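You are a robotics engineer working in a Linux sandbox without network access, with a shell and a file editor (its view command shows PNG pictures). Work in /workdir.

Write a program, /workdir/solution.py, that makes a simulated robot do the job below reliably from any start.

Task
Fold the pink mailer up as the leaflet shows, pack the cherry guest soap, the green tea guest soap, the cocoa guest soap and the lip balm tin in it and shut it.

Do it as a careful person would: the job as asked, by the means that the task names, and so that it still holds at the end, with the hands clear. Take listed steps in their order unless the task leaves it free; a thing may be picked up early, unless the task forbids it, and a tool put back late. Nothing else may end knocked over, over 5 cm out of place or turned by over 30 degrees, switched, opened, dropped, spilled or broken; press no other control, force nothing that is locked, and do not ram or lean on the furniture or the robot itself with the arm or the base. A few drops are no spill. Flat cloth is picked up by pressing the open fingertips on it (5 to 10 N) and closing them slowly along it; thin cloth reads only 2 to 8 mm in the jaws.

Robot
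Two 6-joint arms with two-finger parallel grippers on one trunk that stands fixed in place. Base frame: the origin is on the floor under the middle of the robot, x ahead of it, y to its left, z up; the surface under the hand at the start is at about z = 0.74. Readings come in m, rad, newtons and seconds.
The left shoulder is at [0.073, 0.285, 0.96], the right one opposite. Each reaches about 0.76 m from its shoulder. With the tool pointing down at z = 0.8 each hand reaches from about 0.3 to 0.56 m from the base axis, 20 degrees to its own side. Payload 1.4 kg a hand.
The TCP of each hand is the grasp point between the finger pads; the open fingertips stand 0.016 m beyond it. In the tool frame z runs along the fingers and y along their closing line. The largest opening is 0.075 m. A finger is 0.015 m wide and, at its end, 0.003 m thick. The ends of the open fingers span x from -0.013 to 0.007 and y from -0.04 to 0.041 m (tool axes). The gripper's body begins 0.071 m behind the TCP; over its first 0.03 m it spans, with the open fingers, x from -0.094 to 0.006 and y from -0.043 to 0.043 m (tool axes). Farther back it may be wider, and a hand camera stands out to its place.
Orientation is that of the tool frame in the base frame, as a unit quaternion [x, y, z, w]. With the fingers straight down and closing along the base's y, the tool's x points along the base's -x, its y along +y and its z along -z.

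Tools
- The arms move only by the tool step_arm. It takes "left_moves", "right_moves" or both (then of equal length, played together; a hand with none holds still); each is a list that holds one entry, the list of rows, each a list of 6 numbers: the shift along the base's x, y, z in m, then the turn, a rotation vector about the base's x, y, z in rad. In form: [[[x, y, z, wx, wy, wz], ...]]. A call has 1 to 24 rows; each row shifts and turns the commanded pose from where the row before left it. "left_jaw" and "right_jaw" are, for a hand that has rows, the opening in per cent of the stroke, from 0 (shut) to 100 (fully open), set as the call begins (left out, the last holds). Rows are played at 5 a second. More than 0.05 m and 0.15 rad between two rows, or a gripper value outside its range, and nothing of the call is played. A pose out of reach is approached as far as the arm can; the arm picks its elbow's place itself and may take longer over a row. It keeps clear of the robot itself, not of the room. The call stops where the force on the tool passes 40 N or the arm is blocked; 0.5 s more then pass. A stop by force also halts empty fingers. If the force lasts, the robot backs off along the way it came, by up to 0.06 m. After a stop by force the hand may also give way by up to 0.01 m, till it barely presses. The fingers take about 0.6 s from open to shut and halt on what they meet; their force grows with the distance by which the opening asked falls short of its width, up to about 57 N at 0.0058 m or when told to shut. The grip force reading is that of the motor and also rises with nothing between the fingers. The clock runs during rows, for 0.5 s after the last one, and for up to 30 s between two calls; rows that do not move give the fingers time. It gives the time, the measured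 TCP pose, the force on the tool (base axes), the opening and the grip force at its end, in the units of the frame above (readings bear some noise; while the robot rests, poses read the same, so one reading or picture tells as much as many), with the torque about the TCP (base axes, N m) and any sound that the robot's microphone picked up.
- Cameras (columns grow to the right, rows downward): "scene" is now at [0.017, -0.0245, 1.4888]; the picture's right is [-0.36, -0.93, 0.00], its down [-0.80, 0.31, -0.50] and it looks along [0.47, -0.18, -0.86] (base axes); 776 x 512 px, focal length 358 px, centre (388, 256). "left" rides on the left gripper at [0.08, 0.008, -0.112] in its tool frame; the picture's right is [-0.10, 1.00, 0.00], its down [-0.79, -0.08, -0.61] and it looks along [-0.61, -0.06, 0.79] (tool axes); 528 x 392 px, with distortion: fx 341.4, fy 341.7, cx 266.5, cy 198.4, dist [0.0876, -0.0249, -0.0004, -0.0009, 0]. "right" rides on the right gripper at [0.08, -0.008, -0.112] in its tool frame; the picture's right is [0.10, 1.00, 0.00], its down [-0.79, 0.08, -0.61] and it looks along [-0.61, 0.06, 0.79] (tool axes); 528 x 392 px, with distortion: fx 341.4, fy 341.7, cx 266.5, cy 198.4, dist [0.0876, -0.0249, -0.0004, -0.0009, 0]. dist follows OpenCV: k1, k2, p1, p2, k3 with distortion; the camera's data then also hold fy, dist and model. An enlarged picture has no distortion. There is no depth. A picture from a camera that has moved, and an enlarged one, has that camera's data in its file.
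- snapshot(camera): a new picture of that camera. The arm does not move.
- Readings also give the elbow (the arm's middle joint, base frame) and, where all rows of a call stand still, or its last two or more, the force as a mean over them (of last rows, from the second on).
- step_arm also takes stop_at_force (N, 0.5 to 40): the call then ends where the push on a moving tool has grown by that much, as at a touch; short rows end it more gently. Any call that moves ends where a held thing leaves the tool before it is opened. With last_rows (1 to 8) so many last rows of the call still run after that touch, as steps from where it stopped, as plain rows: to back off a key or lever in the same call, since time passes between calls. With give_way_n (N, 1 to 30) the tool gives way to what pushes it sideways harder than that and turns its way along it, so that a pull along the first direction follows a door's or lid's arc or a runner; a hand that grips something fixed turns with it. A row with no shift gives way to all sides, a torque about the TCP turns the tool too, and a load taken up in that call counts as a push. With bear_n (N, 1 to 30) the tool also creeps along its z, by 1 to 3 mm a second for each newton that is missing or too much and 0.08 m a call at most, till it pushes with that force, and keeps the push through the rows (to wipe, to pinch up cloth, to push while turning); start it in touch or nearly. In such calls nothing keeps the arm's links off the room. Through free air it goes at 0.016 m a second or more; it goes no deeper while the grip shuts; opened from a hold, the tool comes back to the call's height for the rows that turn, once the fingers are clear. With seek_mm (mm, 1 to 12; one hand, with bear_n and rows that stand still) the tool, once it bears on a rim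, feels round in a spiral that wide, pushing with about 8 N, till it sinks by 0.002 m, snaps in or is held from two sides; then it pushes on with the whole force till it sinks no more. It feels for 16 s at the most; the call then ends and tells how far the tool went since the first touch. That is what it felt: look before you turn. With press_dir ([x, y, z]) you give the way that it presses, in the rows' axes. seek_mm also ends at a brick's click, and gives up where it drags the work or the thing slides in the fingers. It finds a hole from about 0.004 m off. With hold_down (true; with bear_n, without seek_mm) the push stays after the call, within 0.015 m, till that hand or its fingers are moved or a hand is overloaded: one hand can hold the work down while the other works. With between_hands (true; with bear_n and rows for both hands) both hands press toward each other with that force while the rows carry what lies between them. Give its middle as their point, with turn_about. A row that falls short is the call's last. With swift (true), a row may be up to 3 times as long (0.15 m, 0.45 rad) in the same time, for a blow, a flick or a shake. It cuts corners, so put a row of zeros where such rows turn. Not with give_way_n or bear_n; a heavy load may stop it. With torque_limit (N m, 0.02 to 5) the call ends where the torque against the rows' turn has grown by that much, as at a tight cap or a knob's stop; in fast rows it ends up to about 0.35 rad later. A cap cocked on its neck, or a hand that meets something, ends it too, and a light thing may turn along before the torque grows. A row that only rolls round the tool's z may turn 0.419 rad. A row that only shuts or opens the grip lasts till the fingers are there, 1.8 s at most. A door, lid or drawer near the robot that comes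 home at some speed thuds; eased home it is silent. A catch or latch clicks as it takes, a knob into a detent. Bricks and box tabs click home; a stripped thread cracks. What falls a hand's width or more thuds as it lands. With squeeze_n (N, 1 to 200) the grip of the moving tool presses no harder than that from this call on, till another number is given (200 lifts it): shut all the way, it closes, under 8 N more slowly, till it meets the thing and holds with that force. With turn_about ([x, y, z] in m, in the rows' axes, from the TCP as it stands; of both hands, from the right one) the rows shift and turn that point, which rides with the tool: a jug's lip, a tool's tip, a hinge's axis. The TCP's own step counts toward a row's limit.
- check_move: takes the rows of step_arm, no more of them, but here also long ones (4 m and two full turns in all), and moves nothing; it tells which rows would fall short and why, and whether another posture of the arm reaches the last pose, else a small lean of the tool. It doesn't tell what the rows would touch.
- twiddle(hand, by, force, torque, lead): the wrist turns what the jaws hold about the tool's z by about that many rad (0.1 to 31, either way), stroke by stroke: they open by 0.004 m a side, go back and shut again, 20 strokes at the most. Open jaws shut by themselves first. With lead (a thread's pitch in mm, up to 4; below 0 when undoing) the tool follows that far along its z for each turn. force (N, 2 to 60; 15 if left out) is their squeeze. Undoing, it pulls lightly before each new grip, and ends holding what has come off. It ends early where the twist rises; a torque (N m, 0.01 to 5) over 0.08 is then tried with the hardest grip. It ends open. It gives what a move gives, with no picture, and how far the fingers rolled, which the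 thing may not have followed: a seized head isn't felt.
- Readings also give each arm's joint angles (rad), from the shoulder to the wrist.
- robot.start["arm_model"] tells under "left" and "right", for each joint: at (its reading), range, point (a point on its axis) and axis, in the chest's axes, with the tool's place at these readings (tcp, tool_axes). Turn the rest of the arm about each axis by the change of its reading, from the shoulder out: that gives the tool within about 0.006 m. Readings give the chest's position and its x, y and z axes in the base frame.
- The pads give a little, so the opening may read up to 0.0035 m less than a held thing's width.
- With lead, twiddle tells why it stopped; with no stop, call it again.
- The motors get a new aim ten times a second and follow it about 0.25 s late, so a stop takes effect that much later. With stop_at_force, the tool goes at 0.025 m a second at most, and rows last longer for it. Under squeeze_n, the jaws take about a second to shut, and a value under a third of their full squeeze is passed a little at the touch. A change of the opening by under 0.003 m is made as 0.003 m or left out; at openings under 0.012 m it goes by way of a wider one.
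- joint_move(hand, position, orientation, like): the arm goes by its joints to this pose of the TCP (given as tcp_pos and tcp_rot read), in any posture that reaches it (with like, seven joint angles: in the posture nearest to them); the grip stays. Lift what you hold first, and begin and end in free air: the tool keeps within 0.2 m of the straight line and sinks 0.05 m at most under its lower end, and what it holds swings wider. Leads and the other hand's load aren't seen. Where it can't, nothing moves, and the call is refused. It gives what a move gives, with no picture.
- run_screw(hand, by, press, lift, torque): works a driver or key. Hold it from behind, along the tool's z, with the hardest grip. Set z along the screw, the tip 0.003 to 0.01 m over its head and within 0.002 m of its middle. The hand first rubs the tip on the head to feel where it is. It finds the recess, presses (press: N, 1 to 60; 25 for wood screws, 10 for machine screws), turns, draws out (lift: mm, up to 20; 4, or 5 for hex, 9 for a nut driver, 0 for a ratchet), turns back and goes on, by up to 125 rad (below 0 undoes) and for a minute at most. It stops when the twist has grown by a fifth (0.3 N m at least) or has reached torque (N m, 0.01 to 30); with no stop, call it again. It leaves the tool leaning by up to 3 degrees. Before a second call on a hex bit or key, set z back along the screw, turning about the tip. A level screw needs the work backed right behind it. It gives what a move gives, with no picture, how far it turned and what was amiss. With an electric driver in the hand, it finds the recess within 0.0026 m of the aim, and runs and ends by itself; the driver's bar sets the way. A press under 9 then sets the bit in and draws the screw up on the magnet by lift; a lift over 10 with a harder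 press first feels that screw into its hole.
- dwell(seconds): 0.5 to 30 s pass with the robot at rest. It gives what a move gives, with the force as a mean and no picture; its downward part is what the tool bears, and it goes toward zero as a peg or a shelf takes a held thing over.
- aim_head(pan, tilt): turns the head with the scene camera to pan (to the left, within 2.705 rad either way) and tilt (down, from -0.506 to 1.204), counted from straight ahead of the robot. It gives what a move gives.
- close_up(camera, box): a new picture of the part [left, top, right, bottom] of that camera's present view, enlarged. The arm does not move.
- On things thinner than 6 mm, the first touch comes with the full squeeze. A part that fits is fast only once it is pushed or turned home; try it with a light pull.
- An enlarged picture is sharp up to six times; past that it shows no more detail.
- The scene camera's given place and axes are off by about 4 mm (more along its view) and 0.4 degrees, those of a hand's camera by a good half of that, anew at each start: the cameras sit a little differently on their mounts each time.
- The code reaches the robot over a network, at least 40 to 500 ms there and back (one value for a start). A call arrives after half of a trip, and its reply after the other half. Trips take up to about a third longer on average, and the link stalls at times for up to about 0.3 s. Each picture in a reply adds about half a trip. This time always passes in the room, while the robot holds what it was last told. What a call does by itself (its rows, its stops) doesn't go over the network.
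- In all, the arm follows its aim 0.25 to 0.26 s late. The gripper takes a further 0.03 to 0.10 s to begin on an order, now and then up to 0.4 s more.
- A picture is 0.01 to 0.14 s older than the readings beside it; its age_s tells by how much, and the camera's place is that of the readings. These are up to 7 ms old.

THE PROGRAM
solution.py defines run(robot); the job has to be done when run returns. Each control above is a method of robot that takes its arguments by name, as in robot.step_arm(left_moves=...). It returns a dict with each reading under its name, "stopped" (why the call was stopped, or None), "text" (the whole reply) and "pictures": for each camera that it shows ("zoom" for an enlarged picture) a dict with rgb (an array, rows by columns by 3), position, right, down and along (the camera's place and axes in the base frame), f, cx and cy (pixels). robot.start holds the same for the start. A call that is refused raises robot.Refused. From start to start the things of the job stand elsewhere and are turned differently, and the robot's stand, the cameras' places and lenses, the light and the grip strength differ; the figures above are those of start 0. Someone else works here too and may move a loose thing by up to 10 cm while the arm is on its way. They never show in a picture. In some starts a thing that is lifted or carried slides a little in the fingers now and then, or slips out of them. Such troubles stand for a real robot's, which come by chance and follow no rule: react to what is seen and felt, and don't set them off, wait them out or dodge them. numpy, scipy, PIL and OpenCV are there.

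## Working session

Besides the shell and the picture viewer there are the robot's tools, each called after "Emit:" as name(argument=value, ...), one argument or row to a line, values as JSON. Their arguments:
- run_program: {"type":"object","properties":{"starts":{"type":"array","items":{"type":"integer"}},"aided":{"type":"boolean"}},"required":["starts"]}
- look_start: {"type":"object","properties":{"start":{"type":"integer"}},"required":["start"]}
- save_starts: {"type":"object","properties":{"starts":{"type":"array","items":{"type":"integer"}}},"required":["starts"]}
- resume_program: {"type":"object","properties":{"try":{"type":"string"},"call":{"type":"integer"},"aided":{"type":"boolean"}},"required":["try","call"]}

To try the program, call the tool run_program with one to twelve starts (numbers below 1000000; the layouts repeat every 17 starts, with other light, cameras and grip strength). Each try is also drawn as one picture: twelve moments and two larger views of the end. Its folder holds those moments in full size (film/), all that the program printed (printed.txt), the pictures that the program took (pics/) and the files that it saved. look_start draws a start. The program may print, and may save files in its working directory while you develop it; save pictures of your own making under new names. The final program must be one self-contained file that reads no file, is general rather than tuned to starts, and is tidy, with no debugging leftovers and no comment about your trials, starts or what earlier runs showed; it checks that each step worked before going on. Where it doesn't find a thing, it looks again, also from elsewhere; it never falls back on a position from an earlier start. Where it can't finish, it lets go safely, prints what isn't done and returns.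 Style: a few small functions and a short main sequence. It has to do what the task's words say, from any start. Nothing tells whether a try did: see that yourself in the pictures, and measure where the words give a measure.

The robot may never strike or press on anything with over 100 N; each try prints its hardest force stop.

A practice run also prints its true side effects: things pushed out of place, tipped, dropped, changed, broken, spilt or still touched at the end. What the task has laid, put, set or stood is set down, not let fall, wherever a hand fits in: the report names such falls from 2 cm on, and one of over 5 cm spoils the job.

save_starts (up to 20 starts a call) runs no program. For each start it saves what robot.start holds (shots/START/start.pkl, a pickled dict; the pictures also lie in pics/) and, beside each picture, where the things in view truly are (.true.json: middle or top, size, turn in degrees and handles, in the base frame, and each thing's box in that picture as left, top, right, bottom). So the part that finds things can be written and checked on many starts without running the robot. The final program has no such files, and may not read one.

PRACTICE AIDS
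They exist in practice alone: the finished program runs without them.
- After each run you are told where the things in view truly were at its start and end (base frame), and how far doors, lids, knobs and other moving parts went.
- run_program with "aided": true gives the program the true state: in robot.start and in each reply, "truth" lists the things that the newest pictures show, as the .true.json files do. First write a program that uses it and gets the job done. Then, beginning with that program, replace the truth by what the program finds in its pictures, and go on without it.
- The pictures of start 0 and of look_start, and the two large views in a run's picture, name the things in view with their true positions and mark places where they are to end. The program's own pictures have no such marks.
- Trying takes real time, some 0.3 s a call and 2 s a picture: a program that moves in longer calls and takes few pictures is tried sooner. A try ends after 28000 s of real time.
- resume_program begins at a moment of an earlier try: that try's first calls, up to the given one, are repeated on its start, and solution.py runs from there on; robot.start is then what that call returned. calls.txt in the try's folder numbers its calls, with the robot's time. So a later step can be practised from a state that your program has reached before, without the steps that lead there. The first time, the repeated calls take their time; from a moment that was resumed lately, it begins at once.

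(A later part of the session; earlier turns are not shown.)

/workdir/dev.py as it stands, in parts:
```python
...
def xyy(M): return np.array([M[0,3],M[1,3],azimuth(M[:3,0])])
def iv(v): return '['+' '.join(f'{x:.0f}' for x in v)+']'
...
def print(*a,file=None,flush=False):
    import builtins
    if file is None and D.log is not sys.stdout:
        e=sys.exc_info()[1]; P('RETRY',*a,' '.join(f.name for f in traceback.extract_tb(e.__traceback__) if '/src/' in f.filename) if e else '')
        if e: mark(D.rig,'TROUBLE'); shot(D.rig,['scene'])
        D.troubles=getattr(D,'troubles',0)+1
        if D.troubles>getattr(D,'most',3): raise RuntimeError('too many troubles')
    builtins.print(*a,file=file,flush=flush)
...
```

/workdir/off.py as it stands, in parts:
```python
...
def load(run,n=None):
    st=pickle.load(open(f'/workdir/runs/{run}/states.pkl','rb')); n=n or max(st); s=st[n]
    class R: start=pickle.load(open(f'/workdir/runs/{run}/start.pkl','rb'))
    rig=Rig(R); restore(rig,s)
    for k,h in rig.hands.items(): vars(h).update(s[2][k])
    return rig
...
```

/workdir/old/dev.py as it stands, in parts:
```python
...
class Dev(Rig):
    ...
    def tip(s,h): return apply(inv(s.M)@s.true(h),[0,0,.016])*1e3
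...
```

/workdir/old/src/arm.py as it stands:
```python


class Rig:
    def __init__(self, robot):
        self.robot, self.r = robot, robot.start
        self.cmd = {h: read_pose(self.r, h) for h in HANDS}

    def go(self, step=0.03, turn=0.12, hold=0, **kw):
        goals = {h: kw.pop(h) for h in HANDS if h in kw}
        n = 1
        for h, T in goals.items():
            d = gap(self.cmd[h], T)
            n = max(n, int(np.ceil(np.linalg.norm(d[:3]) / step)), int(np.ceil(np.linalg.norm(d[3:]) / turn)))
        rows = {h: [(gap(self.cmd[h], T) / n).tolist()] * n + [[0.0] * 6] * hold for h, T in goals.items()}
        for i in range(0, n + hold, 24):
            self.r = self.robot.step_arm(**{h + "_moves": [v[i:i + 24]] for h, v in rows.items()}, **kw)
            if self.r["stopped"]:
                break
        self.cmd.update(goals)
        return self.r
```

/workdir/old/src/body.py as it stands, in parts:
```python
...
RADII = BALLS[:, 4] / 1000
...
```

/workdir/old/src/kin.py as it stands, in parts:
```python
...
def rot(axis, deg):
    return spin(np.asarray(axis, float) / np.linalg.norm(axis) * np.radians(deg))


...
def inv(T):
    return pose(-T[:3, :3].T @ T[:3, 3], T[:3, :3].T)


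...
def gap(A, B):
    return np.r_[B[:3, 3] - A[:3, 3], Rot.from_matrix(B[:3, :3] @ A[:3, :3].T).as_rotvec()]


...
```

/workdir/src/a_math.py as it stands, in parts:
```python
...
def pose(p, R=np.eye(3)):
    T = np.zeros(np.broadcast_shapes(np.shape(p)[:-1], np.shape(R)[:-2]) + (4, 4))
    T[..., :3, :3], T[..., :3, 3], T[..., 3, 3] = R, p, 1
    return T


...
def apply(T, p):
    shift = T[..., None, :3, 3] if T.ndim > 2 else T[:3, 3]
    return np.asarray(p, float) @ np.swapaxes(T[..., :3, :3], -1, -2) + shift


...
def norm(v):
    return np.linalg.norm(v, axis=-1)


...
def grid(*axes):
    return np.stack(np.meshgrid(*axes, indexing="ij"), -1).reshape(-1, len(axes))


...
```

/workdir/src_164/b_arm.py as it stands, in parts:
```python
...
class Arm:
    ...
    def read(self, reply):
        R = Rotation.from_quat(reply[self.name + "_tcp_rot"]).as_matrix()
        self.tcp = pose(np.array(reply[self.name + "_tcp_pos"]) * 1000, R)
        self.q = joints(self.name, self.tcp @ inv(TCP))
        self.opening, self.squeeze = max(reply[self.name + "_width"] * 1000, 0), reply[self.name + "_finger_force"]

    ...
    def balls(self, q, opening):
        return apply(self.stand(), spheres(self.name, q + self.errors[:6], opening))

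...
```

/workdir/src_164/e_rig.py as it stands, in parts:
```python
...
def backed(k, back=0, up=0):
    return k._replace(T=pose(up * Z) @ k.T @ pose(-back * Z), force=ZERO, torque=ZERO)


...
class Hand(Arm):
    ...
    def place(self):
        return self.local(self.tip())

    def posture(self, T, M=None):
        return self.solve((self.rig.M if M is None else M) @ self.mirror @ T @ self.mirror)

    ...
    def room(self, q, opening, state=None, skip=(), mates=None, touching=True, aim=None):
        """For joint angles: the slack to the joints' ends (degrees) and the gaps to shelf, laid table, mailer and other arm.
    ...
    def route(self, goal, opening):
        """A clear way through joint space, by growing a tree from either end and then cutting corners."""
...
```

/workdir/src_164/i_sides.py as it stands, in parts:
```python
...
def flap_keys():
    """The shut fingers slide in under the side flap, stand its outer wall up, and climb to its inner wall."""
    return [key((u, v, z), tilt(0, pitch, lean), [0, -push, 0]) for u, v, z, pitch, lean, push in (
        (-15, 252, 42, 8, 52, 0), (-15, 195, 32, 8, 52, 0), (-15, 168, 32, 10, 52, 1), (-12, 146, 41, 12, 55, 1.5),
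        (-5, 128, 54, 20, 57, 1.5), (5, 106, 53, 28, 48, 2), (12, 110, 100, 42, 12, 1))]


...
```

```bash
cd /workdir; cat > t8.py <<'E'
exec(open('dev.py').read())
for s,call,board in ((206,225,(373,313,-31)),(220,203,(486,188,-20)),(226,255,(332,223,97))):
    R=f'runs/165_start{s}/'
    class Rb: start=pickle.load(open(R+'start.pkl','rb'))
    rig=Rig(Rb); st=pickle.load(open(R+'states.pkl','rb'))[call]; vars(rig).update(st[0]); vars(rig.ground).update(st[1])
    for n,h in rig.hands.items(): vars(h).update(st[2][n])
    h=rig.hands['left']; k=backed(flap_keys()[0],up=15); goal=h.posture(k.T)
    B=pose([board[0]+st[3][0],board[1]+st[3][1],TABLE],rot(Z,board[2]))
    print(s,'M',xyy(rig.M),'open',h.opening,'start',iv(h.place()[:3,3]),iv(np.degrees(h.aim)),'goal',iv(np.degrees(goal)),'map gap at board',rig.ground.gap(apply(B,grid([-90,-45,0,45,90],[0],[5]))))
    way=[h.aim,*h.route(goal,h.opening)]
    for a,b in zip(way,way[1:]):
        q=np.linspace(a,b,9); balls=h.balls(q,h.opening); loc=apply(inv(B),balls)
        g=norm(np.maximum(0,abs(loc-[0,0,13])-[95,35,13]))-RADII
        print('  true',iv(g.min(1)),'ball',g.argmin(1)[-4:],'map',iv(h.room(q,h.opening,{},touching=False)[:,2]),'tipz',iv(h.tip(q)[:,2,3]-TABLE),iv(np.degrees(b)))
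E
python3 t8.py; grep -A3 "=== 225 raise_flap" runs/165_start206/log.txt | cut -c1-200; sed -n 224,228p runs/165_start206/calls.txt; sed -n 202,206p runs/165_start220/calls.txt; grep "place l\|place r" runs/165_start206/log.txt runs/165_start220/log.txt | cut -c1-150
```

```text
206 M [380.1  -9.1  -3.1] open 0.0 start [-68 78 221] [22 -1 113 49 -27 73] goal [-15 39 110 40 -54 -17] map gap at board [0. 0. 0. 0. 0.]
  true [247 220 194 168 144 123 95 66 35] ball [13  3  1  1] map [197 168 139 115 105 95 92 60 31] tipz [228 208 188 168 147 125 103 80 57] [-15 39 110 40 -54 -17]
220 M [ 392.4 -124.    -3.1] open 0.0 start [-30 115 221] [27 23 90 50 -38 79] goal [6 34 119 8 -51 17] map gap at board [0. 0. 0. 0. 0.]
  true [214 189 165 142 122 104 88 71 50] ball [13 16  6  2] map [213 188 163 141 122 104 88 69 46] tipz [228 205 183 161 139 117 96 76 57] [6 34 119 8 -51 17]
226 M [ 386.8 -119.    -2.9] open 0.0 start [-84 94 212] [35 12 102 45 -24 71] goal [2 37 116 16 -55 10] map gap at board [5. 0. 0. 0. 0.]
  true [237 212 186 158 130 102 74 49 30] ball [1 0 0 0] map [217 195 174 152 132 104 78 49 29] tipz [218 196 175 154 133 113 94 75 57] [2 37 116 16 -55 10]
=== 225 raise_flap left t=380 real=791
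226 arrive/travel l[-14 253 59]P[1 -1 -0] rbe=90 order[301 329 744 -60 0]
228 track  353/0.87 moved [0 1 -0] err [0.6 1.5 0. ]  
229 fold_side/raise_flap r[40 104 18]P[1 -1 -4]w2.0/59 ro=11 M[379 -18 -4 11]
224 379.7 s close_up
225 380.1 s close_up
226 383.2 s step_arm
227 383.4 s close_up
228 383.7 s close_up
202 340.1 s close_up
203 340.4 s close_up
204 343.1 s step_arm
205 343.3 s close_up
206 343.5 s close_up
runs/165_start206/log.txt:   place l [306 -39 -17] -> [396 -54 -35] 2.0 [24 54 21 99] [43 132 28 99] rim 45
runs/165_start206/log.txt:   place r [306 -39 -17] -> [411 -24 25] 2.3 [17 57 21 99] [43 177 28 99] rim 25
runs/165_start206/log.txt:   place l [358 -48 -23] -> [403 -63 -35] 1.7 [26 61 21 99] [42 140 28 99] rim 31
runs/165_start206/log.txt:   place r [358 -48 -23] -> [403 -3 19] 2.2 [15 41 21 99] [38 192 28 99] rim 23
runs/165_start206/log.txt:   place l [388 -58 -29] -> [388 -58 -29] 0.5 [20 32 21 99] [39 145 27 99] rim 23
runs/165_start206/log.txt:   place r [388 -58 -29] -> [388 2 13] 7.1 [12 18 21 99] [36 191 15 99] rim 17
runs/165_start206/log.txt:   place r [387 -58 -29] -> [402 -43 -41] 0.9 [19 136 26 99] [22 80 33 99] rim 56
runs/165_start206/log.txt:   place r [442 -14 -42] -> [352 -29 -0] 7.7 [27 54 11 99] [43 77 15 99] rim 35
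runs/165_start206/log.txt:   place l [371 -5 -2] -> [386 -20 -2] 2.9 [33 69 26 99] [29 81 10 99] rim 35
runs/165_start206/log.txt:   place r [382 -9 -4] -> [382 -9 -4] 0.4 [28 57 26 99] [33 89 17 99] rim 45
runs/165_start206/log.txt:   place l [384 -5 -3] -> [369 25 9] 1.0 [14 57 37 99] [32 93 18 99] rim 102
runs/165_start206/log.txt:   place r [384 -5 -3] -> [354 -35 -3] 1.0 [14 52 18 99] [48 133 37 99] rim 143
runs/165_start220/log.txt:   place l [439 -132 -4] -> [439 -132 -16] 1.4 [36 62 21 99] [34 247 28 99] rim 35
runs/165_start220/log.txt:   place r [439 -132 -4] -> [424 -102 20] 2.3 [12 53 21 99] [27 209 28 99] rim 25
runs/165_start220/log.txt:   place l [438 -133 -11] -> [438 -133 -11] 0.4 [38 55 21 99] [23 251 28 99] rim 35
runs/165_start220/log.txt:   place r [438 -133 -11] -> [438 -88 19] 2.0 [16 68 21 99] [22 228 28 99] rim 23
runs/165_start220/log.txt:   place r [437 -133 -11] -> [422 -103 -41] 1.2 [15 155 23 99] [29 100 33 99] rim 25
runs/165_start220/log.txt:   place r [452 -92 -44] -> [377 -137 -2] 7.1 [19 73 11 99] [39 104 75 99] rim 35
runs/165_start220/log.txt:   place l [392 -124 -3] -> [392 -124 -3] 2.8 [37 79 26 99] [21 76 9 99] rim 45
runs/165_start220/log.txt:   place r [394 -123 -3] -> [394 -123 -3] 0.4 [26 71 26 99] [50 99 17 99] rim 45
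runs/165_start220/log.txt:   place l [395 -123 -4] -> [380 -3 2] 2.2 [11 59 37 99] [39 92 19 99] rim 61
runs/165_start220/log.txt:   place r [395 -123 -4] -> [395 -63 -10] 1.4 [13 58 19 99] [29 170 37 99] rim 112
```

```bash
cd /workdir; for s in 206 220 226 209; do echo "## $s"; grep -n "cherr\[\|green\[\|order\[" runs/165_start$s/log.txt | cut -c1-200 | head -6; done; ls runs/165_start220/film; ls runs/165_start220/pics | sed -n '1,400p' | grep png | tr '\n' ' ' | cut -c1-1500; ls runs/165_start220/*.pkl | tr '\n' ' '
```

```text
## 206
92:147 hold_box/shift l[-115 -77 40]P[-3 -1 1]w2.5/59 B=72 F=85 M[372 -11 -3 1] cherr[277 370 757 -60 0] green[328 284 757 -60 0]
155:226 arrive/travel l[-14 253 59]P[1 -1 -0] rbe=90 order[301 329 744 -60 0]
287:357 pack/pick l[-57 368 92]P[-1 -3 13]w41.8/12  cherr[269 369 839 -60 1]
288:358 arrive/travel l[-50 169 100]P[-2 -0 8]w41.8/12  cherr[299 173 848 268 7]
289:359 arrive/travel l[24 54 96]P[-2 -0 5]w41.8/12  cherr[387 69 843 -83 18]
290:   RENEW l arrive/travel [ 0.3  0.9 -2.3  0.7  0.   0.8] [ 0.1  0.5 -0.7  0.3  0.1  0.2]  cherr[391 62 847 -82 18]
## 220
81:130 hold_box/shift l[-90 -91 42]P[-1 -1 -1]w2.6/55 F=87 B=73 L=-0 M[396 -127 -3 0] cherr[340 265 757 -66 0] green[380 173 757 -66 0]
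137:204 arrive/travel l[-13 250 60]P[-1 2 1]  order[360 220 744 -66 0]
232:297 pack/pick l[-128 319 90]P[-0 -1 6]w41.5/11  cherr[335 264 836 -67 2]
233:299 arrive/travel l[-122 299 93]P[-0 -0 3]w41.5/11  cherr[337 242 839 -77 9]
234:300 arrive/travel l[24 52 102]P[-1 0 3]w41.5/11  cherr[432 -25 848 260 23]
236:303 pack_goods/pack l[31 43 53]P[0 0 0]w41.5/11  cherr[438 -35 799 260 24]
## 226
121:177 hold_box/shift l[-44 -80 44]P[-1 -2 -0]w2.6/53 F=86 B=71 L=-1 M[401 -114 0 0] cherr[308 168 757 86 0] green[316 267 757 85 0]
180:256 arrive/travel l[-13 250 60]P[0 2 2]  order[311 218 744 85 0]
279:353 pack/pick l[-146 198 91]P[-0 -0 3]w41.8/11  cherr[306 169 837 85 1]
280:355 arrive/travel l[24 47 101]P[0 0 0]w41.8/11  cherr[414 -27 846 72 23]
282:358 pack_goods/pack l[32 44 53]P[1 0 -1]w41.8/12  cherr[419 -33 798 73 24]
283:359 pack_goods/pack l[27 47 23]P[1 0 -1]w41.8/11  cherr[415 -28 768 72 24]
## 209
95:148 hold_box/shift l[-57 -108 34]P[-0 -2 -2]w2.2/53 F=87 B=70 L=-1 M[387 -120 0 1] cherr[299 166 757 82 0] green[313 265 757 81 0]
232:303 park/travel l[-118 322 97]P[-1 0 -2]w39.6/0 F=89 order[305 215 744 81 0]
246:321 pack/pick l[-118 169 89]P[-0 -1 5]w42.0/12  cherr[295 168 835 82 1]
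247:323 arrive/travel l[25 48 102]P[-0 0 3]w42.0/12  cherr[407 24 847 76 22]
249:326 pack_goods/pack l[31 43 53]P[1 0 -0]w42.0/12  cherr[412 17 798 77 24]
250:327 pack_goods/pack l[28 43 23]P[1 0 -2]w42.0/12  cherr[409 17 769 76 24]
00_0s.png
01_32s.png
02_57s.png
03_96s.png
04_141s.png
05_176s.png
06_248s.png
07_313s.png
08_434s.png
09_602s.png
10_668s.png
11_764s.png
000_left.png 000_right.png 000_scene.png 001_zoom.png 002_zoom.png 005_zoom.png 006_zoom.png 010_zoom.png 013_zoom.png 015_zoom.png 019_zoom.png 021_zoom.png 024_zoom.png 026_zoom.png 029_zoom.png 032_zoom.png 034_zoom.png 038_zoom.png 040_zoom.png 043_zoom.png 045_zoom.png 048_zoom.png 050_zoom.png 053_zoom.png 056_zoom.png 058_zoom.png 061_zoom.png 063_zoom.png 064_zoom.png 068_zoom.png 069_zoom.png 071_zoom.png 072_zoom.png 082_zoom.png 083_zoom.png 084_zoom.png 088_zoom.png 089_zoom.png 095_zoom.png 096_zoom.png 117_zoom.png 119_zoom.png 121_zoom.png 122_zoom.png 134_zoom.png 135_zoom.png 153_zoom.png 154_zoom.png 162_zoom.png 163_zoom.png 166_zoom.png 167_zoom.png 174_zoom.png 175_zoom.png 181_zoom.png 182_zoom.png 186_zoom.png 187_zoom.png 196_zoom.png 197_zoom.png 202_zoom.png 203_zoom.png 205_zoom.png 206_zoom.png 208_zoom.png 209_zoom.png 215_zoom.png 216_zoom.png 220_zoom.png 221_zoom.png 224_zoom.png 225_zoom.png 232_zoom.png 233_zoom.png 239_zoom.png 240_zoom.png 242_zoom.png 243_zoom.png 254_zoom.png 255_zoom.png 283_zoom.png 284_zoom.png 286_zoom.png 287_zoom.png 297_zoom.png 298_zoom.png 332_zoom.png 333_zoom.png 335_zoom.png 337_zoom.png 346_zoom.png 347_zoom.png 353_zoom.png 356_zoom.png 358_zoom.png 366_zoom.png 367_zoom.png 373_zoom.png 375_zoom.png 377_zoom.png 390_zoom.png 391_zoom.png 397_zoom.png 402_zoom.png 404_zoom.png 413_zoom.png 414_zoom.png 421_zoom.png 426_zoom.png 427_zoom.png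 432_zoom.png 433_zoom.png 440_zoom.png 441_zoom.png 449_zoom.png 450
runs/165_start220/start.pkl runs/165_start220/states.pkl runs/165_start220/survey.pkl runs/165_start220/track055.pkl runs/165_start220/track058.pkl runs/165_start220/track068.pkl runs/165_start220/track072.pkl runs/165_start220/track078.pkl runs/165_start220/track096.pkl runs/165_start220/track099.pkl runs/165_start220/track110.pkl runs/165_start220/track126.pkl runs/165_start220/track134.pkl runs/165_start220/track137.pkl runs/165_start220/track144.pkl runs/165_start220/track150.pkl runs/165_start220/track154.pkl runs/165_start220/track164.pkl runs/165_start220/track169.pkl runs/165_start220/track172.pkl runs/165_start220/track175.pkl runs/165_start220/track181.pkl runs/165_start220/track186.pkl runs/165_start220/track190.pkl runs/165_start220/track197.pkl runs/165_start220/track203.pkl runs/165_start220/track206.pkl runs/165_start220/track217.pkl runs/165_start220/track243.pkl runs/165_start220/track246.pkl runs/165_start220/track257.pkl runs/165_start220/track289.pkl runs/165_start220/track302.pkl runs/165_start220/track321.pkl runs/165_start220/track344.pkl runs/165_start220/track366.pkl runs/165_start220/track378.pkl runs/165_start220/track384.pkl runs/165_start220/track391.pkl runs/165_start220/track400.pkl runs/165_start220/track406.pkl runs/165_start220/track412.pkl runs/165_start220/track425.pkl runs/165_start220/track446.pkl 
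```

```bash
cd /workdir && ls && wc -l src/*.py
```

```text
G.pkl
G2.pkl
__pycache__
build.sh
cal_1.pkl
cal_14.pkl
calfit.py
caltest.py
cs.pkl
dev.py
devmode.sh
e1.py
ed.py
exp.py
fitbody.py
fitcol.py
fitcol2.py
gd2.pkl
gd2.py
gdata.py
geo.py
last.sh
lay.py
lg.sh
mock.py
mocksum.sh
mont.py
off.py
offcal.py
old
p1.py
p2.py
p3.py
p4.py
p5.py
p6.py
p7.py
p8.py
pics
runs
shots
solution.py
src
src_141
src_142
src_146
src_162
src_164
start0
states.pkl
stiff.py
stiff2.py
stiff3.py
sum.sh
t.py
t1.py
t2.py
t3.py
t4.py
t5.out
t5.py
t6.py
t7.pkl
t7.py
t8.py
t9.py
tab.py
tend.py
topview.py
tv.py
v209.pkl
vis.py
  108 src/a_math.py
  134 src/b_arm.py
   60 src/c_card.py
  158 src/d_eye.py
  302 src/e_rig.py
  202 src/f_sight.py
  169 src/g_moves.py
  172 src/h_walls.py
  230 src/i_sides.py
  146 src/j_goods.py
  105 src/k_lid.py
  112 src/z_main.py
 1898 total
```

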